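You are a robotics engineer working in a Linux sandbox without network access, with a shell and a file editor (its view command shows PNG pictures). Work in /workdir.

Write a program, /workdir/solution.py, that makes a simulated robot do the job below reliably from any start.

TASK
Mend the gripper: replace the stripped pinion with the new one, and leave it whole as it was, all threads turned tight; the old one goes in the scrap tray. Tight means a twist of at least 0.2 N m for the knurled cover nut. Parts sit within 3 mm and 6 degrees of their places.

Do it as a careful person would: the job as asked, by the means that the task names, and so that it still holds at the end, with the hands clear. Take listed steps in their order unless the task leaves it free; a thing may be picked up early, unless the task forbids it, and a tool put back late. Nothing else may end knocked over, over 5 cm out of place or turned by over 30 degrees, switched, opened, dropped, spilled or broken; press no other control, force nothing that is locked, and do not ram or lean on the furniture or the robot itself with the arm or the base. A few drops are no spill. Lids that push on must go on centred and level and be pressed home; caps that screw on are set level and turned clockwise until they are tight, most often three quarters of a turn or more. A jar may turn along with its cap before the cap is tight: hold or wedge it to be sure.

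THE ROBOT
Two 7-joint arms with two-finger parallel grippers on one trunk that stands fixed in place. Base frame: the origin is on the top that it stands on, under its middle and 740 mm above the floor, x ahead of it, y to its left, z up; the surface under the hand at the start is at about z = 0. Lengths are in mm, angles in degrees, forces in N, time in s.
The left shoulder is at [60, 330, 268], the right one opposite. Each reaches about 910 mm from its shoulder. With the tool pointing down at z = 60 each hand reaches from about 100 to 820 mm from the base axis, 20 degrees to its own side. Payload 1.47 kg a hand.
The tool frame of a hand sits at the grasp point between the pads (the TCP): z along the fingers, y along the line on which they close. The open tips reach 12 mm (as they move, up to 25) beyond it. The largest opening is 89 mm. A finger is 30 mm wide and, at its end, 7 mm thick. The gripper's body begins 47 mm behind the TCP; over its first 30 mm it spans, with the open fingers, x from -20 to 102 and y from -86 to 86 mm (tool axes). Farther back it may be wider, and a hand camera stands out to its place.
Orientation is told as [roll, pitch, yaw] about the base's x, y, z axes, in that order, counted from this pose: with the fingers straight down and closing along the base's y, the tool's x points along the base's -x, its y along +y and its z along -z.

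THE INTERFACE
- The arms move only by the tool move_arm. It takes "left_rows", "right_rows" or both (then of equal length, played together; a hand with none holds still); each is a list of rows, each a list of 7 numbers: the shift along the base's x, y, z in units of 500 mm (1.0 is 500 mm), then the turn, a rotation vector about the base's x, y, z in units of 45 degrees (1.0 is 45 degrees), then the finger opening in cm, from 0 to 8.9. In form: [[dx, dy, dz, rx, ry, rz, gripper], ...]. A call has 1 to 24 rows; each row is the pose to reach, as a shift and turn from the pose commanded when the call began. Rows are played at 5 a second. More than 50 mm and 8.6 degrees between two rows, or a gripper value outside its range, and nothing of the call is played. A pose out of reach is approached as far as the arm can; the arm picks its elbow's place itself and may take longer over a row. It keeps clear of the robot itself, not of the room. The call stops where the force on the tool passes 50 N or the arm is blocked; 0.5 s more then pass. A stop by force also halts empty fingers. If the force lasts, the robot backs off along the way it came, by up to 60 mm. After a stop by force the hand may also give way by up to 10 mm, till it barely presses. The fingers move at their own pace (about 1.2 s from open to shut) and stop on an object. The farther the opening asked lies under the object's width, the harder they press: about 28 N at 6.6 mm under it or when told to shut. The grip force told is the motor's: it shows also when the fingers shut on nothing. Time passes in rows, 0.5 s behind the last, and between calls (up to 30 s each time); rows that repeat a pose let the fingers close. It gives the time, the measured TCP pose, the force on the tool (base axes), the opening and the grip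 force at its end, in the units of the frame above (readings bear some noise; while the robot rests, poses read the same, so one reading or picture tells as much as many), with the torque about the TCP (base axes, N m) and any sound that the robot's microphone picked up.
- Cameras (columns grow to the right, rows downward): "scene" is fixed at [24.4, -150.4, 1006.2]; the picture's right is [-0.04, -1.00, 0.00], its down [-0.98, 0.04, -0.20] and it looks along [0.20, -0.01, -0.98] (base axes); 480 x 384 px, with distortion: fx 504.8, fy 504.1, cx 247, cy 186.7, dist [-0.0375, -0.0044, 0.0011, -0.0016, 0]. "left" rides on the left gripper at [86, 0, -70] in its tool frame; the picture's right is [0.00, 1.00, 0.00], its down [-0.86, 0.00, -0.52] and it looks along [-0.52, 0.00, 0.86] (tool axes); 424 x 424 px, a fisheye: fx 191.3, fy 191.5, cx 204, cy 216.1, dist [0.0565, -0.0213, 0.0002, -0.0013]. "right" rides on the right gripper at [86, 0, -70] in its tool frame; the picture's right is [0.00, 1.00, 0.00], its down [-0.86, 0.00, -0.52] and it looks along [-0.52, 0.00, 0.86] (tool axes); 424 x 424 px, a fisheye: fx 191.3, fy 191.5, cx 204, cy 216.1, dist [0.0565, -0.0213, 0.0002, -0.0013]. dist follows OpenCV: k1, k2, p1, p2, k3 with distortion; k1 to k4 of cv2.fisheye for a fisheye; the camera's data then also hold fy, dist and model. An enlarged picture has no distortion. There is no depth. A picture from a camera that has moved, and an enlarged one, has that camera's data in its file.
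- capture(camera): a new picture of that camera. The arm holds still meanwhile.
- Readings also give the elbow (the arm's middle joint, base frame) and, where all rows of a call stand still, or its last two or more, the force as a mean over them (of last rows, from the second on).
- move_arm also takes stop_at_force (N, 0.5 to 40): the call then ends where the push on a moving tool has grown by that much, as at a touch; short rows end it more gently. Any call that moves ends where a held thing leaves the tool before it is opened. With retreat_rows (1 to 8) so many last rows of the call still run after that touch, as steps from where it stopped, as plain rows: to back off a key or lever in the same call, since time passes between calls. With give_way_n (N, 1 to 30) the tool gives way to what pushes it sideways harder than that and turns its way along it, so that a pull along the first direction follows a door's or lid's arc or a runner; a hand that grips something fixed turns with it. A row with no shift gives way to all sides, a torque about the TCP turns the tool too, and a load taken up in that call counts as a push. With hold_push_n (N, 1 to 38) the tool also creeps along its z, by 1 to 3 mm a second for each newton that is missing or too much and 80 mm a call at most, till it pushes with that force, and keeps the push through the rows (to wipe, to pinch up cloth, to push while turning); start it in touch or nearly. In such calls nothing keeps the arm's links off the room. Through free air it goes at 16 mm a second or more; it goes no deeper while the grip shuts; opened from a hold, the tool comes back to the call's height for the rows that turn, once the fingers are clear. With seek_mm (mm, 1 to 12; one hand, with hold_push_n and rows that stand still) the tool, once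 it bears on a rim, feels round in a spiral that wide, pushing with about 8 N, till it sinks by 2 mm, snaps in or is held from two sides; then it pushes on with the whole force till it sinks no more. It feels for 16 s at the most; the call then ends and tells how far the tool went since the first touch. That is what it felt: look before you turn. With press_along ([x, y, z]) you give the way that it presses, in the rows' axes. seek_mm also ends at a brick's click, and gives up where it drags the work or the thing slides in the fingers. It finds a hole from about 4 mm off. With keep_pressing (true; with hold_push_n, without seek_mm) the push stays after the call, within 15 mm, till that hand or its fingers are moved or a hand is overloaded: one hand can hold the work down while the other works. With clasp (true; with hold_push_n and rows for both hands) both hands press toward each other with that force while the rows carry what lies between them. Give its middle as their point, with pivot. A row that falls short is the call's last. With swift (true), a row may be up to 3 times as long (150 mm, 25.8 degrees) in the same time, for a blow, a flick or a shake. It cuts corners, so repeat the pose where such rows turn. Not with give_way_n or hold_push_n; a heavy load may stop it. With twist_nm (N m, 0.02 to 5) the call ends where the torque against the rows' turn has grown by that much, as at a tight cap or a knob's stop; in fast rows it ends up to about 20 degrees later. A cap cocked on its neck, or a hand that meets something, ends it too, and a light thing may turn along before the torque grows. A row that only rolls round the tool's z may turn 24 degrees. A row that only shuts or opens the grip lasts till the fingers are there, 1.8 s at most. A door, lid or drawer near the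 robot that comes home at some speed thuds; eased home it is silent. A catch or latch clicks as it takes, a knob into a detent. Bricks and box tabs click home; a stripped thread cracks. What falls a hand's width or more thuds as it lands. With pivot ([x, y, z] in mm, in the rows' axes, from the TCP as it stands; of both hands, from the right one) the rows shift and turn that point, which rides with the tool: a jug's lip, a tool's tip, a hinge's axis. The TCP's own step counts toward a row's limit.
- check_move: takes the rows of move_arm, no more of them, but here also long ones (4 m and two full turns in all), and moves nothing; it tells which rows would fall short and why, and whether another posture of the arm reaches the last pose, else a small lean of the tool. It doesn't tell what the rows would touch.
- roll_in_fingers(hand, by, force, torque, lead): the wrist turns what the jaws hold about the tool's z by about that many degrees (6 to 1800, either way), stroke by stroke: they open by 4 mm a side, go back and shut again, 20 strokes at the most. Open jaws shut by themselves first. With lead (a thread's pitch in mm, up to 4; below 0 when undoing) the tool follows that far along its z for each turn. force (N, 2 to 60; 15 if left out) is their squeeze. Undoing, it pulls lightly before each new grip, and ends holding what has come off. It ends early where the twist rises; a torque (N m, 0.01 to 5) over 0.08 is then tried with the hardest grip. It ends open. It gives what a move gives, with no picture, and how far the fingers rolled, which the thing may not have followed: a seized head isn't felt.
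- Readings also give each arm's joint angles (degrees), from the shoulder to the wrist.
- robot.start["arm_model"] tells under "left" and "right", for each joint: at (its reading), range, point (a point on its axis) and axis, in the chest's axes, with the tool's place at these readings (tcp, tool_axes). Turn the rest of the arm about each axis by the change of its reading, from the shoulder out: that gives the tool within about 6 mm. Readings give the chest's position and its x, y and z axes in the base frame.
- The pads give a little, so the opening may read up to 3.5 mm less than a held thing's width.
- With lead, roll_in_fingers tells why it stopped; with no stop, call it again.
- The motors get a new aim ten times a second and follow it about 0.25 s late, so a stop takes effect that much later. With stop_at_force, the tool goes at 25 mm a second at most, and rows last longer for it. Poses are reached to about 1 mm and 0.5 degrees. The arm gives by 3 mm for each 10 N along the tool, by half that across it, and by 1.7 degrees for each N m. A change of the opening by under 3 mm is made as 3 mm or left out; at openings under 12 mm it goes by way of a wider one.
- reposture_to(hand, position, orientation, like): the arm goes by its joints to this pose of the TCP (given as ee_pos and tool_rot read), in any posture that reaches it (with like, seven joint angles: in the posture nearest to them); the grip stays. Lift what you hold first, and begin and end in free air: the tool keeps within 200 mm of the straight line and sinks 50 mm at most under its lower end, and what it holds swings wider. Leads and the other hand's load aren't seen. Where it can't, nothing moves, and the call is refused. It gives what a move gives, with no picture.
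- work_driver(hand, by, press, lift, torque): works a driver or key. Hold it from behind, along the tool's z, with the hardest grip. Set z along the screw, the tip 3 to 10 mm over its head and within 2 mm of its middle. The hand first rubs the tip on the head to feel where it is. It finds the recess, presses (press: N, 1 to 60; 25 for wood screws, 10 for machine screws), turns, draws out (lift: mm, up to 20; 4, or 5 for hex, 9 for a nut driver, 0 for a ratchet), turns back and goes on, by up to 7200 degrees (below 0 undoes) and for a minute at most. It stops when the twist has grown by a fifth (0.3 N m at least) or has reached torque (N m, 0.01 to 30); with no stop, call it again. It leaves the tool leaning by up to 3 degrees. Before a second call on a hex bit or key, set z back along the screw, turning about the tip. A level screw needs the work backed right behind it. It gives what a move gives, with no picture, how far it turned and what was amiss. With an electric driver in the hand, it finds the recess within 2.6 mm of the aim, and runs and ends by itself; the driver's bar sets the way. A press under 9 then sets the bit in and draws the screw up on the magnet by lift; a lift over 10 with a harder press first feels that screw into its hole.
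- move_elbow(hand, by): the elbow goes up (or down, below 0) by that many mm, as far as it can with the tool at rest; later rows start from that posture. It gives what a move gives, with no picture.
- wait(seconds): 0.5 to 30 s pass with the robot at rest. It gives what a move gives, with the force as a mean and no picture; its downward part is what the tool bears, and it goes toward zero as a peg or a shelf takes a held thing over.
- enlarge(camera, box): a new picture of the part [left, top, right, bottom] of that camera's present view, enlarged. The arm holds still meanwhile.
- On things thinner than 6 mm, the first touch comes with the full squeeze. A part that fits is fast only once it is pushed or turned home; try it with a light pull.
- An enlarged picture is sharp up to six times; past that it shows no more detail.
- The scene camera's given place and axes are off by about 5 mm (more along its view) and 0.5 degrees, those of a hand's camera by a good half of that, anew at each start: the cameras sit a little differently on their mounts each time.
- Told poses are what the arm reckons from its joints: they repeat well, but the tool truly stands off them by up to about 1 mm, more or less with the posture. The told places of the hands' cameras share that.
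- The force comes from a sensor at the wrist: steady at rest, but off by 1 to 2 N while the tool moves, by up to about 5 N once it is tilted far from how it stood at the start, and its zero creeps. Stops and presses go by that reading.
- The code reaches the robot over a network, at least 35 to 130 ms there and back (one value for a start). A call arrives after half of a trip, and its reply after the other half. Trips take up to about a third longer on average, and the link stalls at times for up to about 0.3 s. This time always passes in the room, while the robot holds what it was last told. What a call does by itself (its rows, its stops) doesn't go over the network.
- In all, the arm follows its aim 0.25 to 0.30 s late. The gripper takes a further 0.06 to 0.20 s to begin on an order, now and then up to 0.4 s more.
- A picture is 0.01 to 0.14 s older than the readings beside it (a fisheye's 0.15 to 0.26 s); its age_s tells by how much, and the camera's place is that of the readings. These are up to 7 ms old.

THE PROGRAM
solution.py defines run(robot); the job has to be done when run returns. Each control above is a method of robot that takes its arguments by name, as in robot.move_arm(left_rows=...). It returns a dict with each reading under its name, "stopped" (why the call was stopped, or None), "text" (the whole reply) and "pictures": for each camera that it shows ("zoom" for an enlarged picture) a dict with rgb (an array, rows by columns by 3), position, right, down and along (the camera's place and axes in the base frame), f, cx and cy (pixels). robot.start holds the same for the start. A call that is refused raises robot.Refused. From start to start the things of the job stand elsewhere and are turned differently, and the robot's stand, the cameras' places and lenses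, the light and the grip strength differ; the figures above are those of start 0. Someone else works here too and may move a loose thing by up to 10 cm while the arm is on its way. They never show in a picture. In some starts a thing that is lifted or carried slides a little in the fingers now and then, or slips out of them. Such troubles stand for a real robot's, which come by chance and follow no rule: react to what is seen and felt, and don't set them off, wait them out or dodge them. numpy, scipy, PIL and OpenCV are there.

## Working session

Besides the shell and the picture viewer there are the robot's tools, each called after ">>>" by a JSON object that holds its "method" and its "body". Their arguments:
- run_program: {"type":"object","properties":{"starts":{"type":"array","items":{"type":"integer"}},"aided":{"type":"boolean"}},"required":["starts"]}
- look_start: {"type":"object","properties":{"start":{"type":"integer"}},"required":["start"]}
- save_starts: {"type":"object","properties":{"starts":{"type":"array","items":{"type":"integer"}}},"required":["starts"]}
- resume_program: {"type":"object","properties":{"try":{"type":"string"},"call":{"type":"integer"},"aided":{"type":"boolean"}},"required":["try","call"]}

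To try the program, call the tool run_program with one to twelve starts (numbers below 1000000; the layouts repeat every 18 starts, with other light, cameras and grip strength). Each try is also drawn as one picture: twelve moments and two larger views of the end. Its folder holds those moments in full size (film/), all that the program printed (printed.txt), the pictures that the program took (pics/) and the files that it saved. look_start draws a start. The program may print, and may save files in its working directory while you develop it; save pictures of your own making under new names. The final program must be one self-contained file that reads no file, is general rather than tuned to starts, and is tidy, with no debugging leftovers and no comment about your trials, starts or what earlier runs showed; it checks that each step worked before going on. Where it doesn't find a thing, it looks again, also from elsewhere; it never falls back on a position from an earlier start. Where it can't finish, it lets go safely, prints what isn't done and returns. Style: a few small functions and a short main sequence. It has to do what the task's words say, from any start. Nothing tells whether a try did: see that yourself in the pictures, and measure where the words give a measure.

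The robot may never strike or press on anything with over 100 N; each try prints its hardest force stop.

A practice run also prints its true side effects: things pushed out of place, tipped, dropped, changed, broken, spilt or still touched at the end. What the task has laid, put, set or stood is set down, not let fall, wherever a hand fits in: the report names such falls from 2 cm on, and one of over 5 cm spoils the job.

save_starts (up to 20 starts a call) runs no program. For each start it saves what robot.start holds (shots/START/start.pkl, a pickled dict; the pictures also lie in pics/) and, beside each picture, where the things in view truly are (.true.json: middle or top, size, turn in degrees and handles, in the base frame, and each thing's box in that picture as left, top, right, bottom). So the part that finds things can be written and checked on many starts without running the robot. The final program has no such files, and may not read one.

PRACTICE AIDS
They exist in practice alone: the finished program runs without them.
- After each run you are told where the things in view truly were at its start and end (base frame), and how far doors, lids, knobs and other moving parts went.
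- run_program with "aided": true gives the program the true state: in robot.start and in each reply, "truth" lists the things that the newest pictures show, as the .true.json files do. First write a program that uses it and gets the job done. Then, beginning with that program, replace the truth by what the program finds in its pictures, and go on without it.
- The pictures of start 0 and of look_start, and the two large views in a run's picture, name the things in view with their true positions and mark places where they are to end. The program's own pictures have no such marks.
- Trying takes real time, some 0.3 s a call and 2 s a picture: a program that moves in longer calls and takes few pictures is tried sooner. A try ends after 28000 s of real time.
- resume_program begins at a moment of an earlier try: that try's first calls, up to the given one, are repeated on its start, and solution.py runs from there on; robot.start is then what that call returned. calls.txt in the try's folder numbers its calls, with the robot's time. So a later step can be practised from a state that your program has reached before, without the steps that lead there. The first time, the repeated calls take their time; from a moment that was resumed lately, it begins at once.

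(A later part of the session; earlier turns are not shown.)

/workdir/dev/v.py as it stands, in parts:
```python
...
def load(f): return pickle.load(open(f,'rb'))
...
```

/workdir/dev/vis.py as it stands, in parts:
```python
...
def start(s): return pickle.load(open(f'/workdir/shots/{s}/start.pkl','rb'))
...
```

```bash
cd /workdir/runs; grep -n "" 016_start10/log.txt | sed -n '/BEARS/,/SITS/p' | cut -c1-300; cat ../dev/exp/twist3.py; python3 - <<'E'
import pickle,glob
f=sorted(glob.glob('/workdir/shots/*/start.pkl'))
print(len(f))
d=pickle.load(open(f[0],'rb'))
print(d.keys())
for k,v in d['arm_model']['left'].items(): print(k,v)
E
```

```text
513:BEARS in the stroke from -0.03
514:  [655 l n1 o36 ] t=820.9 [340.7, -56.4, 115.3] r=[0.2, 0.2, -88.0] w=35.6 g=0.1 F=[-0.3, -0.4, 0.4] Tz=0.02 j7=104.2 E=[-52, 98, 416]
515:  [657 l n1 o36 ] t=821.8 [340.6, -55.9, 115.9] r=[0.2, 0.3, -79.0] w=35.6 g=0.1 F=[-0.5, -0.4, 0.5] Tz=0.01 j7=112.9 E=[-54, 96, 412]
516:  [658 l n1 o36 ] t=822.5 [340.6, -55.8, 114.9] r=[-0.3, -0.2, -79.0] w=35.6 g=0.0 F=[-0.5, -0.3, 0.5] Tz=0.02 j7=112.4 E=[-52, 96, 413]
517:  [660 l n1 o0 ] t=823.8 [340.8, -55.9, 114.9] r=[-0.3, -0.2, -79.0] w=26.0 g=20.8 F=[0.1, -0.5, 0.7] Tz=0.03 j7=112.4 E=[-52, 96, 413]
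518:  [661 l n8 o0 {'twist_nm': 0.4}] t=826.8 [340.3, -55.3, 115.0] r=[-0.2, -0.2, -168.9] w=25.6 g=21.1 F=[-0.4, -0.3, 0.8] Tz=0.06 j7=28.6 E=[-28, 124, 465]
519:  [662 l n1 o36 ] t=827.8 [340.3, -55.3, 114.9] r=[-0.2, -0.2, -168.9] w=36.0 g=0.0 F=[-0.2, -0.6, 1.0] Tz=0.03 j7=28.6 E=[-28, 124, 465]
520:  [664 l n1 o0 ] t=830.1 [340.3, -55.3, 114.9] r=[-0.2, -0.2, -168.9] w=25.6 g=20.6 F=[0.2, -0.7, 1.0] Tz=0.03 j7=28.6 E=[-28, 124, 465]
521:TWIST idle 0.02 gripped -0.02
522:  [666 l n12 o0 {'twist_nm': 0.26}] t=834.3 [340.8, -55.4, 114.8] r=[-0.1, -0.2, 160.9] w=25.6 g=20.7 F=[-1.4, -0.1, 1.3] Tz=-0.05 j7=1.1 E=[-15, 136, 481] stopped in row 9 (left hand): the torque grew by the amount asked; the commanded pose is now the measured one
523:  [668 l n1 o36 ] t=836.6 [341.3, -55.4, 115.1] r=[-0.1, -0.2, 161.0] w=36.0 g=0.1 F=[-0.7, -0.6, 0.7] Tz=0.01 j7=1.2 E=[-15, 136, 481]
524:  [669 l n2 o36 ] t=837.6 [341.3, -55.8, 164.9] r=[0.0, 0.0, 161.0] w=36.0 g=0.2 F=[-0.7, -0.1, 0.4] Tz=0.02 j7=3.8 E=[-19, 154, 494]
525:FIT fit069 nut guess [340.63 -55.47 101.  ] 0.0 -> [342.2  -56.12 103.71] 0.4 score 0.62 TRUE [341.0, -55.0] top 101.0 yaw 63.0 tilt 0
526:SITS nut across 0.16 along -3.2
608:BEARS in the stroke from 0.83
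609:  [777 l n1 o36 ] t=969.6 [274.0, -121.4, 115.5] r=[-0.1, 0.0, -38.4] w=36.0 g=0.1 F=[-0.8, -0.4, 0.3] Tz=0.01 j7=-164.3 E=[67, 199, 535]
610:  [779 l n14 o36 ] t=973.0 [274.5, -120.9, 115.5] r=[-0.2, -0.1, -89.1] w=36.0 g=0.1 F=[-0.6, -0.4, 0.7] Tz=-0.01 j7=116.4 E=[-69, 118, 432]
611:  [780 l n1 o36 ] t=973.8 [274.0, -122.4, 115.6] r=[0.2, 0.0, -89.3] w=36.0 g=0.1 F=[-0.8, -0.5, 0.9] Tz=0.0 j7=117.3 E=[-67, 121, 438]
612:  [782 l n1 o0 ] t=975.1 [274.0, -122.3, 115.6] r=[0.2, 0.0, -89.3] w=26.0 g=20.8 F=[-0.7, -0.4, 0.8] Tz=0.0 j7=117.2 E=[-67, 121, 438]
613:  [783 l n8 o0 {'twist_nm': 0.4}] t=978.5 [273.9, -121.8, 115.3] r=[-0.2, -0.1, -179.2] w=25.6 g=21.1 F=[-1.1, 2.1, 0.7] Tz=0.22 j7=35.2 E=[-25, 148, 487]
614:  [784 l n1 o36 ] t=979.7 [274.0, -122.8, 115.4] r=[0.3, -0.1, -179.3] w=36.0 g=0.1 F=[-0.6, -0.7, 0.5] Tz=0.01 j7=34.9 E=[-25, 148, 488]
615:  [786 l n1 o0 ] t=982.1 [274.0, -121.9, 115.2] r=[0.2, -0.1, -179.2] w=25.6 g=20.6 F=[-1.3, 1.9, 1.1] Tz=0.02 j7=35.0 E=[-25, 148, 488]
616:TWIST idle 0.01 gripped 0.07
617:  [788 l n12 o0 {'twist_nm': 0.16}] t=984.1 [274.4, -122.0, 115.2] r=[0.0, -0.1, 179.6] w=26.0 g=20.7 F=[0.4, 0.7, 0.6] Tz=-0.07 j7=33.9 E=[-24, 148, 488] stopped in row 2 (left hand): the torque grew by the amount asked; the commanded pose is now the measured one
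618:  [790 l n1 o36 ] t=986.4 [274.0, -122.0, 115.0] r=[0.1, -0.1, 179.7] w=36.0 g=0.2 F=[-0.8, -0.7, 0.6] Tz=0.01 j7=34.0 E=[-25, 148, 488]
619:  [791 l n2 o36 ] t=987.4 [273.9, -121.7, 165.6] r=[0.2, -0.1, 179.7] w=36.0 g=0.1 F=[-1.0, -0.5, 0.5] Tz=0.01 j7=36.8 E=[-25, 167, 502]
620:FIT fit078 nut guess [ 274.17 -121.95  101.  ] 0.0 -> [ 275.68 -121.93  103.69] 0.46 score 0.67 TRUE [274.0, -122.0] top 101.0 yaw -96.0 tilt 0
621:SITS nut across 0.24 along -3.08
import numpy as np
def run(robot):
    st = dict(w=3.6)
    def show(tag, d):
        extra = [l[:260] for l in d['text'].split('\n') if l and not l.startswith(('t:', 'left_', 'right_', 'chest')) and 'allow a turn' not in l]
        print(tag, 't', d['t'], d['left_ee_pos'], 'yaw', d['left_tool_rot'][2], 'w', d['left_width'], 'g', d['left_grasp_force'], 'F', d['left_contact_force'], 'T', d['left_wrist_torque'], *extra)
        return d
    def grip(w):
        st['w'] = w
        return robot.move_arm(left_rows=[[0, 0, 0, 0, 0, 0, w]])
    def roll(angle, pace, **kw):
        n = int(np.ceil(abs(angle) / pace))
        return show(f'roll {angle} pace {pace} {kw}', robot.move_arm(left_rows=[[0, 0, 0, 0, 0, angle * (k + 1) / n / 45, st['w']] for k in range(n)], **kw))
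    def truth():
        d = robot.enlarge(camera='left', box=[150, 150, 260, 260])
        tr = d['truth']
        things = tr if isinstance(tr, list) else [t for v in tr.values() for t in (v['things'] if isinstance(v, dict) else v)]
        print('   TRUTH', [{k: v for k, v in t.items() if k not in ('box', 'size', 'name')} for t in things if 'nut' in t['name'] and t['centre'][0] < 250][:1])
    def regrip(w=1.8):
        grip(3.6); show('open', robot.wait(seconds=0.5)); show('shut', grip(w))
    truth()
    home = robot.start['left_tool_rot'][2]
    def fresh(off=0):
        grip(3.6); d = robot.wait(seconds=0.5)
        back = (home + off - d['left_tool_rot'][2] + 180) % 360 - 180
        n = int(abs(back) / 23) + 1
        robot.move_arm(left_rows=[[0, 0, 0, 0, 0, back * (k + 1) / n / 45, 3.6] for k in range(n)])
        show('shut', grip(0))
    fresh(); roll(20, 5); truth()
    for nm, pace, ang in ((0.07, 2, 46), (0.1, 2, 30), (0.13, 2, 30), (0.16, 2, 30), (0.2, 2, 40), (0.24, 4, 48), (0.24, 8, 48), (0.28, 8, 48), (0.28, 16, 96), (0.34, 16, 96), (0.34, 23.5, 141), (0.45, 23.5, 141)):
        fresh(); roll(-ang, pace, twist_nm=nm); truth()
    for nm in (0.1, 0.15, 0.2, 0.25, 0.3):
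        fresh(-30); roll(6, 2, twist_nm=nm); truth()
18
dict_keys(['stopped', 'text', 't', 'left_ee_pos', 'left_tool_rot', 'left_contact_force', 'left_wrist_torque', 'left_width', 'left_grasp_force', 'left_joint angles', 'left_elbow', 'right_ee_pos', 'right_tool_rot', 'right_contact_force', 'right_wrist_torque', 'right_width', 'right_grasp_force', 'right_joint angles', 'right_elbow', 'chest position', 'chest axes', 'pictures', 'arm_model'])
at [48.57, -4.82, 5.82, 96.26, 0.48, 88.57, -125.63]
range [[-175.0, 175.0], [-116.0, 118.0], [-175.0, 175.0], [-3.0, 181.0], [-175.0, 175.0], [-95.0, 178.0], [-175.0, 175.0]]
point [[60.0, 330.0, 0.0], [60.0, 330.0, 0.0], [43.7, 348.4, 292.0], [74.2, 305.9, 296.4], [274.3, 25.7, 365.1], [274.3, 25.7, 365.1], [318.6, -36.1, 268.0]]
axis [[0.0, 0.0, -1.0], [0.7498, 0.6617, 0.0], [0.0556, -0.063, -0.9965], [0.8128, 0.5825, 0.0085], [-0.5825, 0.8124, 0.0256], [0.8127, 0.5827, 0.0001], [0.0003, -0.0006, 1.0]]
slides [False, False, False, False, False, False, False]
tcp [318.5, -36.0, 118.2]
tool_axes [[-1.0, -0.0002, 0.0003], [-0.0002, 1.0, 0.0006], [-0.0003, 0.0006, -1.0]]
```

```bash
cd /workdir; cat dev/exp/gripforce.py; for d in runs/015_start*; do echo $d; cat $d/printed.txt | cut -c1-250; done; for d in runs/0{0,1}*_start*; do [ -f $d/log.txt ] && echo "$d $(head -c 300 $d/log.txt | tail -c 150 | tr '\n' ' ')"; done | head -20; cat runs/016_start10/calls.txt | tail -3
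```

```text
def run(robot):
    robot.move_arm(left_rows=[[0, 0, 0, 0, 0, 0, 0]], right_rows=[[0, 0, 0, 0, 0, 0, 0]])
    d = robot.wait(seconds=0.5)
    print(d['left_grasp_force'], d['right_grasp_force'], d['left_width'])
runs/015_start0
20.4 23.0 0.0
runs/015_start1
20.5 23.0 0.0
runs/015_start10
13.8 17.3 0.0
runs/015_start11
14.5 18.2 0.0
runs/015_start2
17.5 16.8 0.0
runs/015_start3
23.1 20.0 0.0
runs/015_start4
22.4 21.4 0.0
runs/015_start5
20.8 22.3 0.0
runs/015_start6
23.2 22.8 0.0
runs/015_start7
20.0 22.6 0.0
runs/015_start8
21.6 18.0 0.0
runs/015_start9
18.0 18.0 0.0
runs/009_start11 30.1 124. ] r=[0.0, 0.5, -92.5] w=25.7 F=[ 0.   0.2 -0.1] T=[-0.06 -0.01  0.  ] j3=21.7 j7=152.9  [off] t=93.4 p=[207.9 -30.3 144.2] r=[0.0, 0.4, -92.
runs/009_start14 499.8] [-16.2, -19.8, -7.5, 90.5, -2.8, 108.9, 126.0] [9.9, -322.9, 560.9] ['...........', '.XXX.X.....'] A [ 350.2 -480.1  500.1] [23.9, -25.3, -32.3
runs/009_start4  500. ] [-16.7, -19.6, -7.4, 90.3, -2.4, 109.1, 125.5] [10.9, -322.0, 562.1] ['XXXXXXXXXXX', 'XXXXXXXXXXX'] A [ 349.8 -479.9  500.2] [23.6, -25.5, -32
runs/010_start0 eft joints allow a turn about the tool's z of: [270.0, -90.0]"] ["left joints allow a turn about the tool's z of: [300.0, -120.0]"] 88.96250714200156 
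runs/010_start1 [ 339.4 -430.1  499.7] [52.4, -38.6, -35.6, 92.9, -24.2, 117.6, 101.1] [-6.9, -466.8, 523.9] 7.5 [67.9, -4.4, -23.6, 96.3, -1.8, 87.7, -135.6] 
runs/010_start10 [ 340.  -430.1  499.8] [53.1, -38.6, -35.9, 92.6, -24.3, 117.9, 101.6] [-4.9, -467.9, 524.0] 7.5 [33.6, 14.1, 21.9, 75.3, -5.2, 91.5, -125.2] 
runs/010_start13 [ 340.2 -429.7  499.8] [52.8, -38.3, -35.9, 92.6, -24.2, 117.8, 101.2] [-5.0, -466.9, 524.0] 7.8 [44.6, 13.4, 8.2, 75.4, -1.9, 91.3, -127.4] 
runs/010_start14  0.0] w=88.8 F=[0.  0.1 0. ] T=[-0.01  0.   -0.01] j3=9.4 j7=-115.1 ['left hand out of reach, approached as far as the arm can: row 5 (row 5: the arm 
runs/010_start16 [ 340.4 -429.8  500.1] [52.5, -38.3, -35.7, 92.6, -24.2, 117.7, 101.3] [-5.9, -466.0, 524.0] 7.8 [71.1, -3.4, -18.5, 95.4, -1.0, 87.9, -127.2] 
runs/010_start17 [ 339.9 -429.9  499.9] [52.9, -38.5, -35.9, 92.6, -24.2, 117.9, 101.2] [-5.0, -467.1, 524.0] 7.7 [47.4, 14.7, 13.9, 73.9, -3.5, 91.8, -119.1] 
runs/010_start3 [ 339.9 -430.3  500.2] [52.2, -38.1, -35.8, 92.5, -24.0, 117.8, 100.9] [-6.0, -465.0, 525.0] 7.5 [44.9, 31.8, 10.3, 48.3, -5.6, 100.2, -127.3] 
runs/010_start4  t=12.3 p=[ 204.7 -229.8  211.7] r=[0.0, 0.1, 40.7] w=36.5 F=[ 0.   0.  -0.2] T=[0.01 0.01 0.  ] j3=10.2 j7=-61.3 ['left hand out of reach, approached
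runs/010_start6 left joints allow a turn about the tool's z of: [280.0, -80.0]"] ["left joints allow a turn about the tool's z of: [310.0, -80.0]"] 99.06027126499548 
runs/010_start8 [ 339.6 -430.3  499.5] [52.4, -38.5, -35.6, 92.8, -24.2, 117.6, 101.3] [-7.0, -466.8, 523.9] 7.0 [46.6, -3.4, 5.1, 95.6, 0.3, 87.7, -128.2] 
runs/010_start9 [ 340.  -429.8  500.1] [51.9, -38.2, -35.5, 92.8, -24.0, 117.5, 101.0] [-6.9, -465.0, 525.2] 7.5 [60.2, -3.3, -8.0, 95.5, -0.5, 87.8, -127.7] 
runs/011_start11 lay 1 ] t=1.6 [ 362.6 -146.4  399.8  360. ] r=[0.1, 0.1] w=88.7 F=[0.3, -0.5, 0.0] T=[0.07, 0.04, 0.0] j3=-19.3 j7=-140.8   [l play 9 ] t=9.6 [335.9 -
runs/011_start13 2 ] t=2.2 [ 381.7 -260.9  400.3  359.9] r=[0.1, 0.1] w=88.8 F=[0.0, 0.1, -0.1] T=[-0.01, -0.02, 0.01] j3=-33.5 j7=-147.0   [l play 9 ] t=10.3 [394.2 -
runs/011_start4 y 1 ] t=1.6 [ 373.5 -428.9  399.3    0. ] r=[-0.1, -0.1] w=88.7 F=[0.0, 0.0, -0.1] T=[-0.01, 0.0, 0.0] j3=28.2 j7=146.0   [l play 9 ] t=7.2 [ 291.2 -2
runs/011_start9 lay 2 ] t=2.0 [ 357.7 -157.9  399.6  360.1] r=[0.0, -0.1] w=88.7 F=[0.0, 0.1, -0.3] T=[-0.01, 0.0, 0.0] j3=-22.6 j7=-139.2   [l play 9 ] t=10.1 [344.4
runs/016_start0  r n2 o89 ] t=1.8 [454.1, -468.6, 400.0] r=[0.0, -0.1, 0.1] w=88.8 g=0.1 F=[-0.4, 0.1, 0.0] Tz=0.0 j7=152.2 E=[79, -286, 562]   [3 r n1 o0 ] t=5.0 [33
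797 993.4 s capture
798 993.6 s check_move
799 996.0 s move_arm
```

```bash
cd /workdir; cat > dev/exp/seek1.py <<'E'
import numpy as np
def run(robot):
    def show(tag, d):
        extra = [l[:400] for l in d['text'].split('\n') if l and not l.startswith(('t:', 'left_', 'right_', 'chest')) and 'allow a turn' not in l]
        print(tag, 't', d['t'], d['left_ee_pos'], 'rot', d['left_tool_rot'], 'w', d['left_width'], 'F', d['left_contact_force'], 'T', d['left_wrist_torque'], *extra)
        return d
    def truth():
        d = robot.enlarge(camera='left', box=[150, 150, 260, 260])
        tr = d['truth']
        things = tr if isinstance(tr, list) else [t for v in tr.values() for t in (v['things'] if isinstance(v, dict) else v)]
        print('   TRUTH', [{k: v for k, v in t.items() if k not in ('box', 'size', 'name')} for t in things if 'new pinion' in t['name']][:1])
    home = np.array(robot.start['left_ee_pos']); yaw0 = robot.start['left_tool_rot'][2]
    def goto(d, off, dyaw):
        up = home[2] - d['left_ee_pos'][2]
        n = int(abs(up) / 4) + 1
        robot.move_arm(left_rows=[[0, 0, up * (k + 1) / n / 500, 0, 0, 0, 0] for k in range(n)], stop_at_force=15)
        d = robot.wait(seconds=0.5)
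        s = (home + off - d['left_ee_pos']) / 500
        return robot.move_arm(left_rows=[[*s, 0, 0, (yaw0 + dyaw - d['left_tool_rot'][2]) / 45, 0]])
    truth()
    d = robot.start
    for off, dyaw, push in (([0, 0, 0], 0, 8), ([1, -1, 0], 0, 8), ([-2, 2, 0], 8, 8), ([-1, 2.5, 0], 11, 5), ([-3, 0, 0], 4, 5)):
        d = show(f'goto {off} {dyaw}', goto(d, np.array(off, float), dyaw))
        truth()
        d = show('seek', robot.move_arm(left_rows=[[0, 0, 0, 0, 0, 0, 0]] * 2, hold_push_n=push, seek_mm=3))
        truth()
        if d['left_ee_pos'][2] > home[2] - 18:
            d = show('turn', robot.move_arm(left_rows=[[0, 0, 0, 0, 0, -k * 1.0 / 45, 0] for k in range(1, 24)], hold_push_n=4))
            truth()
E
cp dev/exp/seek1.py solution.py; sed -n 230,240p runs/016_start2/calls.txt; grep -n "o0 \]" runs/016_start2/log.txt | head -5 | cut -c1-200
```

```text
230 316.8 s move_arm
231 318.8 s move_arm
232 318.9 s check_move
233 322.1 s move_arm
234 323.2 s wait
235 323.2 s enlarge
236 324.1 s move_arm
237 324.9 s move_arm
238 326.9 s move_arm
239 328.0 s wait
240 329.1 s move_arm
4:  [3 r n1 o0 ] t=7.3 [339.7, -430.0, 499.8] r=[-0.2, 0.0, 89.8] w=88.7 g=0.1 F=[0.0, 0.1, 0.1] Tz=0.0 j7=101.5 E=[-6, -467, 524]
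27:  [40 l n1 o0 ] t=52.3 [257.5, -79.6, 115.7] r=[-0.2, 0.1, -39.3] w=25.5 g=21.0 F=[0.1, -0.1, 0.4] Tz=0.01 j7=-153.3 E=[105, 258, 553]
28:  [41 l n14 o0 ] t=55.7 [257.9, -79.8, 116.4] r=[0.0, 0.0, -89.1] w=25.5 g=20.8 F=[0.2, 0.1, 3.1] Tz=-0.02 j7=155.6 E=[98, 255, 554]
32:  [47 l n1 o0 ] t=62.6 [257.2, -79.9, 116.7] r=[0.2, 0.1, -38.9] w=25.5 g=21.1 F=[-0.4, 1.4, 3.1] Tz=0.03 j7=-152.0 E=[107, 259, 553]
33:  [48 l n14 o0 ] t=66.0 [257.8, -79.4, 117.5] r=[0.0, 0.0, -88.9] w=25.5 g=21.2 F=[1.5, 0.5, 3.4] Tz=-0.02 j7=155.9 E=[99, 256, 554]
```

>>> {"method": "resume_program", "body": {"try": "016_start2", "call": 237, "aided": true}}

```text
start 2: the program crashed; ended at 339 s after 12 calls; force stops 0; side effects: gr pinion is still touched; picture: runs/017_start2/film.png
truly, at the start (base frame, mm): gripper jaw middle [298.0, -52.0, 105.0], turned -90.0 degrees; gripper jaw middle [312.0, -108.0, 105.0], turned 90.0 degrees; new pinion middle [189.0, -214.0, 13.0], turned 69.0 degrees; gear cover middle [305.0, -80.0, 91.0], turned -90.0 degrees; knurled cover nut middle [258.0, -80.0, 93.0], turned -90.0 degrees; knurled cover nut middle [352.0, -80.0, 93.0], turned -90.0 degrees; stripped pinion middle [305.0, -80.0, 83.0], turned -90.0 degrees; scrap top [228.0, 182.0, 4.0], turned -69.0 degrees; leaflet middle [559.0, -22.0, 133.0], turned -87.0 degrees; scrap tray middle [228.0, 182.0, 14.0], turned -69.0 degrees
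truly, at the end (base frame, mm): gripper jaw middle [298.0, -46.0, 105.0], turned -90.0 degrees; gripper jaw middle [312.0, -113.0, 105.0], turned 90.0 degrees; new pinion middle [305.0, -81.0, 103.0], turned 46.0 degrees; gear cover middle [446.0, 300.0, 10.0], turned -15.0 degrees; knurled cover nut middle [145.0, -99.0, 8.0], turned 113.0 degrees; knurled cover nut middle [285.0, -279.0, 8.0], turned 120.0 degrees; stripped pinion middle [235.0, 184.0, 17.0], turned -67.0 degrees; scrap top [228.0, 182.0, 4.0], turned -69.0 degrees; leaflet middle [559.0, -22.0, 133.0], turned -87.0 degrees; scrap tray middle [228.0, 182.0, 14.0], turned -69.0 degrees
   TRUTH [{'centre': [306.0, -81.0, 105.0], 'yaw': 67.0, 'tilt': 0, 'foot_top_z': [92.0, 118.0]}]
goto [0, 0, 0] 0 t 327.7 [305.2, -80.7, 129.0] rot [0.3, -0.2, 104.5] w 15.9 F [0.0, 0.2, 0.4] T [-0.03, -0.01, 0.01]
   TRUTH [{'centre': [306.0, -81.0, 105.0], 'yaw': 67.0, 'tilt': 0, 'foot_top_z': [92.0, 118.0]}]
seek t 331.0 [305.1, -80.3, 113.2] rot [0.2, 0.0, 104.4] w 15.7 F [0.1, 0.2, 0.8] T [-0.02, 0.01, 0.0] the left tool went since the first touch: [-0.5, 0.9, -10.7] stopped in row 2 (left hand): it sank and bears again, or is held from two sides; the commanded pose is now the measured one
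   TRUTH [{'centre': [305.0, -80.0, 89.0], 'yaw': 69.0, 'tilt': 5, 'foot_top_z': [74.0, 104.0]}]
turn t 336.2 [305.2, -79.9, 110.9] rot [0.3, 0.1, 81.5] w 15.7 F [-0.2, 1.5, 3.2] T [-0.04, 0.0, 0.02]
   TRUTH [{'centre': [305.0, -80.0, 87.0], 'yaw': 46.0, 'tilt': 4, 'foot_top_z': [72.0, 102.0]}]
Traceback (most recent call last):
  File "solution.py", line 23, in run
    d = show(f'goto {off} {dyaw}', goto(d, np.array(off, float), dyaw))
                                   ~~~~^^^^^^^^^^^^^^^^^^^^^^^^^^^^^^^
  File "solution.py", line 19, in goto
    return robot.move_arm(left_rows=[[*s, 0, 0, (yaw0 + dyaw - d['left_tool_rot'][2]) / 45, 0]])
           ~~~~~~~~~~~~~~^^^^^^^^^^^^^^^^^^^^^^^^^^^^^^^^^^^^^^^^^^^^^^^^^^^^^^^^^^^^^^^^^^^^^^^
Refused: row 1 steps farther than a row can; nothing moved
```

```bash
cd /workdir; cat > dev/exp/lib.py <<'E'
import numpy as np
class R:
    def __init__(s, robot, o=0.0):
        s.r, s.d, s.o = robot, robot.start, o
    def show(s, tag):
        d = s.d
        extra = [l[:300] for l in d['text'].split('\n') if l and not l.startswith(('t:', 'left_', 'right_', 'chest', 'hardest', 'stops so')) and 'allow a turn' not in l]
        print(tag, 't', d['t'], d['left_ee_pos'], 'rot', d['left_tool_rot'], 'w', d['left_width'], 'g', d['left_grasp_force'], 'F', d['left_contact_force'], 'T', d['left_wrist_torque'], *extra)
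    def truth(s, word='new pinion', near=None):
        d = s.r.enlarge(camera='left', box=[150, 150, 260, 260])
        tr = d['truth']
        things = tr if isinstance(tr, list) else [t for v in tr.values() for t in (v['things'] if isinstance(v, dict) else v)]
        things = [t for t in things if word in t['name']]
        if near is not None: things.sort(key=lambda t: np.hypot(*(np.array(t['centre'][:2]) - near[:2])))
        print('      TRUTH', [{k: v for k, v in t.items() if k not in ('box', 'size', 'name')} for t in things][:1 if near is not None else 2])
        return things[0] if things else None
    @property
    def p(s): return np.array(s.d['left_ee_pos'])
    @property
    def yaw(s): return s.d['left_tool_rot'][2]
    def move(s, rows, **kw):
        s.d = s.r.move_arm(left_rows=[[*map(float, r), s.o / 10] for r in rows], **kw); return s.d
    def wait(s, t=0.5): s.d = s.r.wait(seconds=t)
    def goto(s, p, yaw=None, step=20, turn=7, **kw):
        dp = np.array(p, float) - s.p; dy = 0 if yaw is None else (yaw - s.yaw + 180) % 360 - 180
        n = min(24, int(max(np.linalg.norm(dp) / step, abs(dy) / turn)) + 1)
        s.move([[*(dp * k / n / 500), 0, 0, dy * k / n / 45] for k in range(1, n + 1)], **kw)
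        if s.d['stopped']: s.wait()
    def roll(s, a, pace, **kw):
        n = int(np.ceil(abs(a) / pace)); s.move([[0, 0, 0, 0, 0, a * k / n / 45] for k in range(1, n + 1)], **kw)
    def grip(s, o): s.o = o; s.move([[0] * 6])
E
cat dev/exp/lib.py - > dev/exp/seek2.py <<'E'
def run(robot):
    r = R(robot); home = r.p; yaw0 = r.yaw
    for off, dyaw, push in (([0, 0, 0], 0, 8), ([1, -1, 0], 0, 8), ([-2, 2, 0], 0, 8), ([-1, 2.5, 0], 0, 4), ([-3, 0, 0], 0, 4), ([1, 1, 0], 0, 3), ([-1, -2, 0], 0, 3), ([-1, 1, 0], 8, 4)):
        r.goto(home + off, yaw0 + dyaw); r.show(f'goto {off} {dyaw} push {push}'); r.truth()
        r.move([[0] * 6] * 2, hold_push_n=push, seek_mm=4); r.show('   seek'); r.truth()
        if r.p[2] > 122:
            r.goto([*r.p[:2], home[2]]); continue
        r.grip(26); r.wait(); r.truth()
        r.goto([304.3, -79.8, 107.3], step=4, stop_at_force=6); r.grip(0); r.show('   regrip')
        r.goto([*r.p[:2], home[2]], step=3, stop_at_force=15)
    r.truth('jaw')
E
cp dev/exp/seek2.py solution.py
```

```text
(no output)
```

>>> {"method": "resume_program", "body": {"try": "016_start2", "call": 237, "aided": true}}

```text
start 2: the program ran to its end; ended at 451 s after 82 calls; force stops 0; side effects: gr pinion is still touched; picture: runs/018_start2/film.png
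truly, at the start (base frame, mm): gripper jaw middle [298.0, -52.0, 105.0], turned -90.0 degrees; gripper jaw middle [312.0, -108.0, 105.0], turned 90.0 degrees; new pinion middle [189.0, -214.0, 13.0], turned 69.0 degrees; gear cover middle [305.0, -80.0, 91.0], turned -90.0 degrees; knurled cover nut middle [258.0, -80.0, 93.0], turned -90.0 degrees; knurled cover nut middle [352.0, -80.0, 93.0], turned -90.0 degrees; stripped pinion middle [305.0, -80.0, 83.0], turned -90.0 degrees; scrap top [228.0, 182.0, 4.0], turned -69.0 degrees; leaflet middle [559.0, -22.0, 133.0], turned -87.0 degrees; scrap tray middle [228.0, 182.0, 14.0], turned -69.0 degrees
truly, at the end (base frame, mm): gripper jaw middle [298.0, -53.0, 105.0], turned -91.0 degrees; gripper jaw middle [313.0, -106.0, 105.0], turned 90.0 degrees; new pinion middle [305.0, -80.0, 107.0], turned 80.0 degrees; gear cover middle [446.0, 300.0, 10.0], turned -15.0 degrees; knurled cover nut middle [145.0, -99.0, 8.0], turned 113.0 degrees; knurled cover nut middle [285.0, -279.0, 8.0], turned 120.0 degrees; stripped pinion middle [235.0, 184.0, 17.0], turned -67.0 degrees; scrap top [228.0, 182.0, 4.0], turned -69.0 degrees; leaflet middle [559.0, -22.0, 133.0], turned -87.0 degrees; scrap tray middle [228.0, 182.0, 14.0], turned -69.0 degrees
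.1 [304.6, -79.5, 107.3] rot [-0.8, 0.4, 104.6] w 15.9 g 21.4 F [-0.6, 0.6, 1.1] T [-0.1, -0.08, 0.0] the left tool went since the first touch: [-2.0, 0.4, -17.2] stopped in row 2 (left hand): it sank and bears again, or is held from two sides; the commanded pose is now the measured one
      TRUTH [{'centre': [305.0, -80.0, 83.0], 'yaw': 74.0, 'tilt': 2, 'foot_top_z': [70.0, 97.0]}]
      TRUTH [{'centre': [305.0, -80.0, 83.0], 'yaw': 73.0, 'tilt': 0, 'foot_top_z': [70.0, 96.0]}]
   regrip t 417.2 [304.1, -79.6, 107.2] rot [-0.9, 0.4, 104.6] w 15.7 g 20.6 F [1.0, 0.7, 0.0] T [-0.02, -0.09, 0.0]
goto [-1, -2, 0] 0 push 3 t 420.2 [304.2, -82.5, 129.2] rot [-0.8, 0.4, 104.6] w 15.7 g 21.1 F [-0.5, 0.1, 0.1] T [-0.01, -0.08, 0.0]
      TRUTH [{'centre': [305.0, -83.0, 105.0], 'yaw': 73.0, 'tilt': 0, 'foot_top_z': [92.0, 118.0]}]
   seek t 428.9 [304.6, -79.4, 107.2] rot [-0.3, 0.2, 104.5] w 15.7 g 21.1 F [-0.8, 0.6, 1.1] T [-0.07, -0.08, 0.0] the left tool went since the first touch: [-0.2, 3.5, -17.9] stopped in row 2 (left hand): it sank and bears again, or is held from two sides; the commanded pose is now the measured one
      TRUTH [{'centre': [305.0, -80.0, 83.0], 'yaw': 73.0, 'tilt': 0, 'foot_top_z': [70.0, 96.0]}]
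      TRUTH [{'centre': [305.0, -80.0, 83.0], 'yaw': 73.0, 'tilt': 0, 'foot_top_z': [70.0, 96.0]}]
   regrip t 433.1 [304.9, -80.3, 107.2] rot [-0.3, 0.2, 104.5] w 15.7 g 20.9 F [-0.5, 0.1, 0.6] T [-0.02, -0.09, -0.01]
goto [-1, 1, 0] 8 push 4 t 436.3 [304.3, -79.1, 128.9] rot [-0.3, 0.1, 112.6] w 15.7 g 21.3 F [0.0, -0.2, 0.1] T [0.03, 0.01, 0.0]
      TRUTH [{'centre': [304.0, -78.0, 105.0], 'yaw': 81.0, 'tilt': 0, 'foot_top_z': [92.0, 118.0]}]
   seek t 443.6 [305.3, -80.8, 117.2] rot [-0.2, -0.3, 112.3] w 15.7 g 20.5 F [-0.8, 0.0, 1.8] T [-0.02, -0.06, 0.0] the left tool went since the first touch: [0.4, -0.6, 0.0] stopped in row 2 (left hand): it sank and bears again, or is held from two sides; the commanded pose is now the measured one
      TRUTH [{'centre': [305.0, -80.0, 93.0], 'yaw': 81.0, 'tilt': 0, 'foot_top_z': [80.0, 106.0]}]
      TRUTH [{'centre': [305.0, -80.0, 93.0], 'yaw': 81.0, 'tilt': 0, 'foot_top_z': [80.0, 106.0]}]
   regrip t 449.5 [305.4, -81.1, 115.4] rot [-0.1, -0.3, 112.3] w 15.7 g 20.7 F [0.1, 0.2, 0.6] T [-0.01, -0.02, 0.0]
      TRUTH [{'centre': [298.0, -53.0, 105.0], 'yaw': -91.0, 'tilt': 0, 'foot_top_z': [70.0, 140.0]}, {'centre': [313.0, -106.0, 105.0], 'yaw': 90.0, 'tilt': 0, 'foot_top_z': [70.0, 140.0]}]
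```

```bash
cd /workdir; cut -c1-290 runs/018_start2/printed.txt | sed 's/stopped in row 2 (left hand)//; s/the commanded pose.*//' | head -36
```

```text
goto [0, 0, 0] 0 push 8 t 325.7 [305.2, -80.6, 129.0] rot [0.3, -0.2, 104.5] w 15.9 g 21.1 F [-0.2, 0.1, 0.3] T [-0.01, -0.04, 0.01]
      TRUTH [{'centre': [306.0, -81.0, 105.0], 'yaw': 67.0, 'tilt': 0, 'foot_top_z': [92.0, 118.0]}]
   seek t 329.4 [305.2, -80.3, 113.1] rot [0.2, 0.0, 104.5] w 15.7 g 20.8 F [-0.1, -0.2, 0.8] T [-0.06, 0.0, 0.0] the left tool went since the first touch: [-0.7, 1.2, -10.5] : it sank and bears again, or is held from two sides; 
      TRUTH [{'centre': [305.0, -80.0, 89.0], 'yaw': 69.0, 'tilt': 5, 'foot_top_z': [74.0, 104.0]}]
      TRUTH [{'centre': [305.0, -80.0, 89.0], 'yaw': 69.0, 'tilt': 4, 'foot_top_z': [74.0, 104.0]}]
   regrip t 333.9 [304.4, -79.3, 107.2] rot [0.2, 0.0, 104.5] w 15.7 g 20.9 F [1.2, 0.7, 0.2] T [0.01, -0.07, 0.01]
goto [1, -1, 0] 0 push 8 t 336.9 [306.0, -82.6, 130.0] rot [0.2, 0.0, 104.5] w 15.7 g 20.9 F [-0.3, 0.2, 0.2] T [-0.02, -0.04, 0.0]
      TRUTH [{'centre': [306.0, -83.0, 105.0], 'yaw': 69.0, 'tilt': 0, 'foot_top_z': [92.0, 118.0]}]
   seek t 342.7 [304.3, -79.2, 107.0] rot [-0.4, 0.5, 104.4] w 15.7 g 21.3 F [-0.2, 0.6, 1.2] T [-0.05, -0.02, -0.01] the left tool went since the first touch: [-2.9, 3.8, -18.1] : it sank and bears again, or is held from two sides; 
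      TRUTH [{'centre': [305.0, -80.0, 83.0], 'yaw': 70.0, 'tilt': 0, 'foot_top_z': [70.0, 96.0]}]
      TRUTH [{'centre': [305.0, -80.0, 83.0], 'yaw': 70.0, 'tilt': 0, 'foot_top_z': [70.0, 96.0]}]
   regrip t 346.8 [304.5, -80.4, 106.7] rot [-0.4, 0.5, 104.4] w 15.7 g 20.9 F [-0.1, 0.5, 0.2] T [-0.07, -0.06, 0.0]
goto [-2, 2, 0] 0 push 8 t 349.8 [303.4, -78.5, 129.2] rot [-0.4, 0.6, 104.4] w 15.7 g 20.8 F [0.1, 0.0, 0.0] T [-0.01, 0.0, 0.0]
      TRUTH [{'centre': [303.0, -78.0, 105.0], 'yaw': 70.0, 'tilt': 0, 'foot_top_z': [92.0, 118.0]}]
   seek t 369.1 [305.1, -80.1, 105.8] rot [-0.4, 0.8, 104.0] w 15.7 g 21.2 F [-0.1, -2.0, 5.5] T [-0.04, 0.04, 0.02] the left tool went since the first touch: [0.4, -0.3, -1.0]
      TRUTH [{'centre': [305.0, -80.0, 83.0], 'yaw': 72.0, 'tilt': 0, 'foot_top_z': [70.0, 96.0]}]
      TRUTH [{'centre': [305.0, -80.0, 83.0], 'yaw': 72.0, 'tilt': 0, 'foot_top_z': [70.0, 96.0]}]
   regrip t 373.9 [304.3, -77.5, 105.4] rot [-0.4, 0.5, 104.1] w 15.9 g 20.4 F [-0.2, 0.8, 3.3] T [-0.01, -0.05, -0.01]
goto [-1, 2.5, 0] 0 push 4 t 376.9 [303.9, -78.7, 128.1] rot [-0.3, 0.5, 104.5] w 15.9 g 20.7 F [-0.5, 0.2, 0.1] T [-0.02, -0.07, 0.01]
      TRUTH [{'centre': [305.0, -81.0, 106.0], 'yaw': 74.0, 'tilt': 0, 'foot_top_z': [93.0, 119.0]}]
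   seek t 382.3 [304.2, -77.5, 105.5] rot [-0.3, 0.5, 104.5] w 15.9 g 21.2 F [-0.4, 0.5, 0.7] T [-0.03, -0.05, 0.01] the left tool went since the first touch: [-0.3, 0.4, -16.0] : it sank and bears again, or is held from two sides; 
      TRUTH [{'centre': [305.0, -80.0, 83.0], 'yaw': 74.0, 'tilt': 0, 'foot_top_z': [70.0, 96.0]}]
      TRUTH [{'centre': [305.0, -80.0, 83.0], 'yaw': 74.0, 'tilt': 0, 'foot_top_z': [70.0, 96.0]}]
   regrip t 386.6 [304.7, -79.6, 107.4] rot [-0.3, 0.5, 104.5] w 15.7 g 21.0 F [-0.5, 0.3, 0.1] T [-0.05, -0.07, -0.01]
goto [-3, 0, 0] 0 push 4 t 389.6 [302.3, -80.7, 128.1] rot [-0.3, 0.5, 104.5] w 15.7 g 20.7 F [-0.3, 0.2, 0.3] T [-0.01, -0.04, 0.0]
      TRUTH [{'centre': [303.0, -81.0, 104.0], 'yaw': 74.0, 'tilt': 0, 'foot_top_z': [91.0, 117.0]}]
   seek t 397.2 [304.0, -79.6, 107.9] rot [-0.8, 0.9, 104.6] w 15.7 g 20.6 F [-0.1, 0.6, 1.1] T [-0.1, -0.01, 0.0] the left tool went since the first touch: [0.8, 0.9, -16.4] : it sank and bears again, or is held from two sides; 
      TRUTH [{'centre': [305.0, -80.0, 84.0], 'yaw': 74.0, 'tilt': 2, 'foot_top_z': [70.0, 97.0]}]
      TRUTH [{'centre': [305.0, -80.0, 83.0], 'yaw': 73.0, 'tilt': 0, 'foot_top_z': [70.0, 96.0]}]
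   regrip t 401.5 [304.1, -79.5, 106.7] rot [-0.8, 0.9, 104.6] w 15.7 g 20.8 F [-0.3, 0.2, 0.7] T [-0.02, -0.06, 0.0]
goto [1, 1, 0] 0 push 3 t 404.5 [306.8, -79.7, 128.7] rot [-0.7, 0.9, 104.6] w 15.7 g 21.3 F [-0.3, 0.5, 0.3] T [-0.07, -0.04, 0.0]
      TRUTH [{'centre': [307.0, -80.0, 105.0], 'yaw': 73.0, 'tilt': 0, 'foot_top_z': [92.0, 118.0]}]
   seek t 413.1 [304.6, -79.5, 107.3] rot [-0.8, 0.4, 104.6] w 15.9 g 21.4 F [-0.6, 0.6, 1.1] T [-0.1, -0.08, 0.0] the left tool went since the first touch: [-2.0, 0.4, -17.2] : it sank and bears again, or is held from two sides; 
      TRUTH [{'centre': [305.0, -80.0, 83.0], 'yaw': 74.0, 'tilt': 2, 'foot_top_z': [70.0, 97.0]}]
      TRUTH [{'centre': [305.0, -80.0, 83.0], 'yaw': 73.0, 'tilt': 0, 'foot_top_z': [70.0, 96.0]}]
   regrip t 417.2 [304.1, -79.6, 107.2] rot [-0.9, 0.4, 104.6] w 15.7 g 20.6 F [1.0, 0.7, 0.0] T [-0.02, -0.09, 0.0]
```

```bash
cd /workdir; grep -n "stop_at_force': 12\|STEP\|CAL" runs/016_start2/log.txt | head -12 | cut -c1-200; sed -n 20,28p runs/016_start2/log.txt | cut -c1-200
```

```text
1:==== STEP survey
15:CAL [-0.42  2.01  1.14  0.03  0.22  0.13] [304.54 -79.94 101.  ] 90.1 tray [224.35 177.4   14.  ] leaflet [555.16 -28.16 119.14]
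17:==== STEP take_off_nuts
60:  [85 l n3 o0 {'stop_at_force': 12}] t=119.4 [257.3, -79.9, 139.0] r=[0.1, 0.1, -89.4] w=25.5 g=21.4 F=[0.0, 0.2, -0.1] Tz=0.0 j7=155.9 E=[95, 266, 557]
109:  [157 l n3 o0 {'stop_at_force': 12}] t=220.8 [351.4, -79.7, 139.2] r=[-0.3, 0.2, -79.6] w=26.1 g=21.3 F=[-0.2, 0.0, -0.2] Tz=0.0 j7=153.2 E=[120, 233, 543]
117:==== STEP take_off_cover
126:  [182 l n6 o0 {'stop_at_force': 12}] t=253.7 [304.6, -80.0, 143.7] r=[0.2, 0.1, 90.1] w=26.1 g=21.3 F=[-0.3, 0.3, -0.5] Tz=0.0 j7=-28.5 E=[117, 260, 552]
133:==== STEP scrap_old_pinion
143:  [207 l n7 o0 {'stop_at_force': 12}] t=287.7 [303.8, -79.9, 142.4] r=[0.0, -0.1, 112.3] w=15.9 g=21.1 F=[-0.2, -0.1, 0.0] Tz=-0.01 j7=-5.4 E=[119, 260, 551]
150:==== STEP fit_new_pinion
159:  [231 l n7 o0 {'stop_at_force': 12}] t=318.8 [187.6, -213.1, 70.9] r=[0.0, 0.1, 106.5] w=15.9 g=21.1 F=[-0.4, 0.0, -0.1] Tz=0.01 j7=15.7 E=[157, 165, 496]
217:  [299 l n7 o0 {'stop_at_force': 12}] t=394.9 [185.5, -199.3, 70.4] r=[0.0, -0.2, 105.2] w=15.9 g=20.8 F=[-0.3, 0.0, 0.4] Tz=0.0 j7=14.8 E=[158, 174, 502]
FIT fit005 nut guess [257.54 -80.02 101.  ] 90.1 -> [257.32 -80.19 101.  ] 80.32 score 0.59 TRUE [258.0, -80.0] top 101.0 yaw -90.0 tilt 0
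  [31 l n9 o36 ] t=43.5 [257.4, -80.3, 165.2] r=[0.1, -0.1, 177.8] w=36.0 g=0.0 F=[0.0, 0.2, 0.3] Tz=0.0 j7=62.2 E=[87, 276, 560]
FIT fit006 nut guess [257.32 -80.19 101.  ] 80.32 -> [257.24 -80.44 101.  ] 70.14 score 0.6 TRUE [258.0, -80.0] top 101.0 yaw -90.0 tilt 0
  [34 l n1 o36 ] t=45.5 [256.8, -80.5, 145.4] r=[0.0, -0.1, 177.8] w=36.0 g=0.1 F=[-0.3, 0.3, -0.1] Tz=0.0 j7=62.5 E=[92, 268, 558]
  [35 l n8 o36 {'stop_at_force': 6}] t=47.7 [257.1, -80.4, 115.7] r=[-0.1, 0.4, 177.8] w=36.0 g=0.1 F=[0.1, 0.0, 0.2] Tz=0.0 j7=63.6 E=[100, 256, 553]
  [37 l n10 o36 ] t=50.3 [257.3, -80.7, 116.0] r=[-0.2, 0.1, -39.5] w=36.0 g=0.1 F=[0.1, 0.5, -0.2] Tz=-0.01 j7=-153.4 E=[105, 258, 553]
  [38 l n1 o36 ] t=51.1 [257.8, -79.3, 115.7] r=[-0.2, 0.2, -39.2] w=36.0 g=0.1 F=[0.0, 0.3, 0.2] Tz=0.0 j7=-153.3 E=[105, 258, 553]
  [40 l n1 o0 ] t=52.3 [257.5, -79.6, 115.7] r=[-0.2, 0.1, -39.3] w=25.5 g=21.0 F=[0.1, -0.1, 0.4] Tz=0.01 j7=-153.3 E=[105, 258, 553]
  [41 l n14 o0 ] t=55.7 [257.9, -79.8, 116.4] r=[0.0, 0.0, -89.1] w=25.5 g=20.8 F=[0.2, 0.1, 3.1] Tz=-0.02 j7=155.6 E=[98, 255, 554]
```

```bash
cd /workdir; cat dev/exp/lib.py - > dev/exp/weak1.py <<'E'
def run(robot):
    r = R(robot, 36); home = r.p; yaw0 = r.yaw
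    nut = np.array([258., -80])
    def fresh(off=0, dz=0, shift=(0, 0)):
        r.grip(36); r.wait()
        r.roll((yaw0 + off - r.yaw) % 360 + 0.01 if (yaw0 + off - r.yaw) % 360 < 300 else 0.01, 23); r.goto(home + [*shift, dz]); r.grip(0); r.show('   shut')
    r.truth('nut', nut)
    fresh(); r.roll(-90, 12, twist_nm=0.4); r.show('pace 12'); r.truth('nut', nut)
    fresh(); r.roll(-90, 12, twist_nm=0.4); r.show('pace 12 again'); r.truth('nut', nut)
    fresh(); r.roll(-180, 23.5); r.show('pace 23'); r.truth('nut', nut)
    fresh(); r.roll(-96, 4); r.show('pace 4'); r.truth('nut', nut)
    fresh(); r.roll(-48, 2); r.show('pace 2'); r.truth('nut', nut)
    fresh(dz=-3); r.roll(-90, 12); r.show('deep'); r.truth('nut', nut)
    fresh(dz=4); r.roll(-90, 12); r.show('shallow'); r.truth('nut', nut)
    fresh(); r.d = robot.roll_in_fingers(hand='left', by=90, force=60, torque=0.4); r.show('rif'); r.truth('nut', nut)
    fresh(shift=(3, 0)); r.roll(-180, 12); r.show('shift 3'); r.truth('nut', nut)
    fresh(shift=(6, 0)); r.roll(-180, 12); r.show('shift 6'); r.truth('nut', nut)
    for nm in (0.1, 0.14, 0.18, 0.2, 0.22, 0.24):
        fresh(-60); r.wait(); t0 = r.d['left_wrist_torque'][2]; r.roll(10, 1, twist_nm=nm); r.show(f'undo {nm} from {t0}'); r.truth('nut', nut)
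E
cp dev/exp/weak1.py solution.py
```

```text
(no output)
```

>>> {"method": "resume_program", "body": {"try": "016_start2", "call": 35, "aided": true}}

```text
start 2: the program ran to its end; ended at 199 s after 119 calls; force stops 0; side effects: gr nut0 is still touched; picture: runs/019_start2/film.png
truly, at the start (base frame, mm): gripper jaw middle [298.0, -52.0, 105.0], turned -90.0 degrees; gripper jaw middle [312.0, -108.0, 105.0], turned 90.0 degrees; new pinion middle [189.0, -214.0, 13.0], turned 69.0 degrees; gear cover middle [305.0, -80.0, 91.0], turned -90.0 degrees; knurled cover nut middle [258.0, -80.0, 93.0], turned -90.0 degrees; knurled cover nut middle [352.0, -80.0, 93.0], turned -90.0 degrees; stripped pinion middle [305.0, -80.0, 83.0], turned -90.0 degrees; scrap top [228.0, 182.0, 4.0], turned -69.0 degrees; leaflet middle [559.0, -22.0, 133.0], turned -87.0 degrees; scrap tray middle [228.0, 182.0, 14.0], turned -69.0 degrees
truly, at the end (base frame, mm): gripper jaw middle [298.0, -52.0, 105.0], turned -90.0 degrees; gripper jaw middle [312.0, -108.0, 105.0], turned 90.0 degrees; new pinion middle [189.0, -214.0, 13.0], turned 69.0 degrees; gear cover middle [305.0, -80.0, 91.0], turned -90.0 degrees; knurled cover nut middle [258.0, -80.0, 93.0], turned -113.0 degrees; knurled cover nut middle [352.0, -80.0, 93.0], turned -90.0 degrees; stripped pinion middle [305.0, -80.0, 83.0], turned -90.0 degrees; scrap top [228.0, 182.0, 4.0], turned -69.0 degrees; scrap tray middle [228.0, 182.0, 14.0], turned -69.0 degrees; leaflet middle [559.0, -22.0, 133.0], turned -87.0 degrees
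rom 0.04 t 154.6 [258.2, -80.9, 116.3] rot [-0.4, 0.1, 124.0] w 25.5 g 20.7 F [1.2, 0.9, 0.7] T [-0.04, -0.02, 0.06] stopped in row 8 (left hand): the torque grew by the amount asked; the commanded pose is now the measured one
      TRUTH [{'centre': [258.0, -80.0, 93.0], 'yaw': -116.0, 'tilt': 0, 'foot_top_z': [86.0, 101.0]}]
   shut t 159.5 [257.3, -79.9, 116.5] rot [-0.4, 0.1, 124.1] w 25.5 g 20.7 F [2.1, 1.4, 0.6] T [0.02, 0.0, 0.0]
undo 0.14 from -0.03 t 164.8 [257.3, -80.1, 116.3] rot [-0.7, 0.1, 133.6] w 26.1 g 21.0 F [2.6, 1.2, 0.3] T [-0.06, 0.01, -0.1]
      TRUTH [{'centre': [258.0, -80.0, 93.0], 'yaw': -115.0, 'tilt': 0, 'foot_top_z': [86.0, 101.0]}]
   shut t 170.2 [257.5, -80.0, 116.1] rot [-0.3, -0.1, 134.3] w 26.1 g 20.8 F [2.6, 0.4, 0.1] T [0.02, 0.02, -0.02]
undo 0.18 from -0.07 t 175.8 [257.1, -79.8, 116.1] rot [-0.5, 0.0, 143.8] w 25.5 g 21.0 F [0.0, 0.3, 0.5] T [0.09, -0.07, -0.03] stopped in row 10 (left hand): the torque grew by the amount asked; the commanded pose is now the measured one
      TRUTH [{'centre': [258.0, -80.0, 93.0], 'yaw': -114.0, 'tilt': 0, 'foot_top_z': [86.0, 101.0]}]
   shut t 180.7 [257.7, -80.2, 116.0] rot [-0.5, 0.0, 143.8] w 25.5 g 20.6 F [2.5, 0.7, 0.2] T [0.09, -0.06, -0.01]
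undo 0.2 from -0.05 t 183.0 [257.3, -80.0, 116.0] rot [-0.6, 0.2, 145.3] w 25.5 g 21.2 F [0.7, 0.7, 0.6] T [0.01, -0.04, 0.09] stopped in row 3 (left hand): the torque grew by the amount asked; the commanded pose is now the measured one
      TRUTH [{'centre': [258.0, -80.0, 93.0], 'yaw': -114.0, 'tilt': 0, 'foot_top_z': [86.0, 101.0]}]
   shut t 188.1 [256.5, -79.7, 116.1] rot [-0.7, 0.1, 145.3] w 25.5 g 20.8 F [-0.5, 2.8, 1.7] T [-0.06, 0.04, -0.01]
undo 0.22 from -0.03 t 191.7 [257.0, -80.1, 116.0] rot [-0.6, 0.3, 149.2] w 25.5 g 20.8 F [0.4, 0.2, 0.2] T [-0.05, 0.04, -0.01] stopped in row 5 (left hand): the torque grew by the amount asked; the commanded pose is now the measured one
      TRUTH [{'centre': [258.0, -80.0, 93.0], 'yaw': -114.0, 'tilt': 0, 'foot_top_z': [86.0, 101.0]}]
   shut t 196.8 [257.0, -80.1, 116.0] rot [-0.6, 0.3, 149.1] w 25.5 g 21.4 F [-0.3, 1.1, 1.2] T [0.01, -0.06, -0.03]
undo 0.24 from -0.02 t 198.9 [257.1, -80.1, 115.9] rot [-0.6, 0.3, 149.6] w 25.5 g 20.8 F [0.0, 0.1, 0.6] T [-0.04, -0.01, 0.08] stopped in row 3 (left hand): the torque grew by the amount asked; the commanded pose is now the measured one
      TRUTH [{'centre': [258.0, -80.0, 93.0], 'yaw': -113.0, 'tilt': 0, 'foot_top_z': [86.0, 101.0]}]
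```

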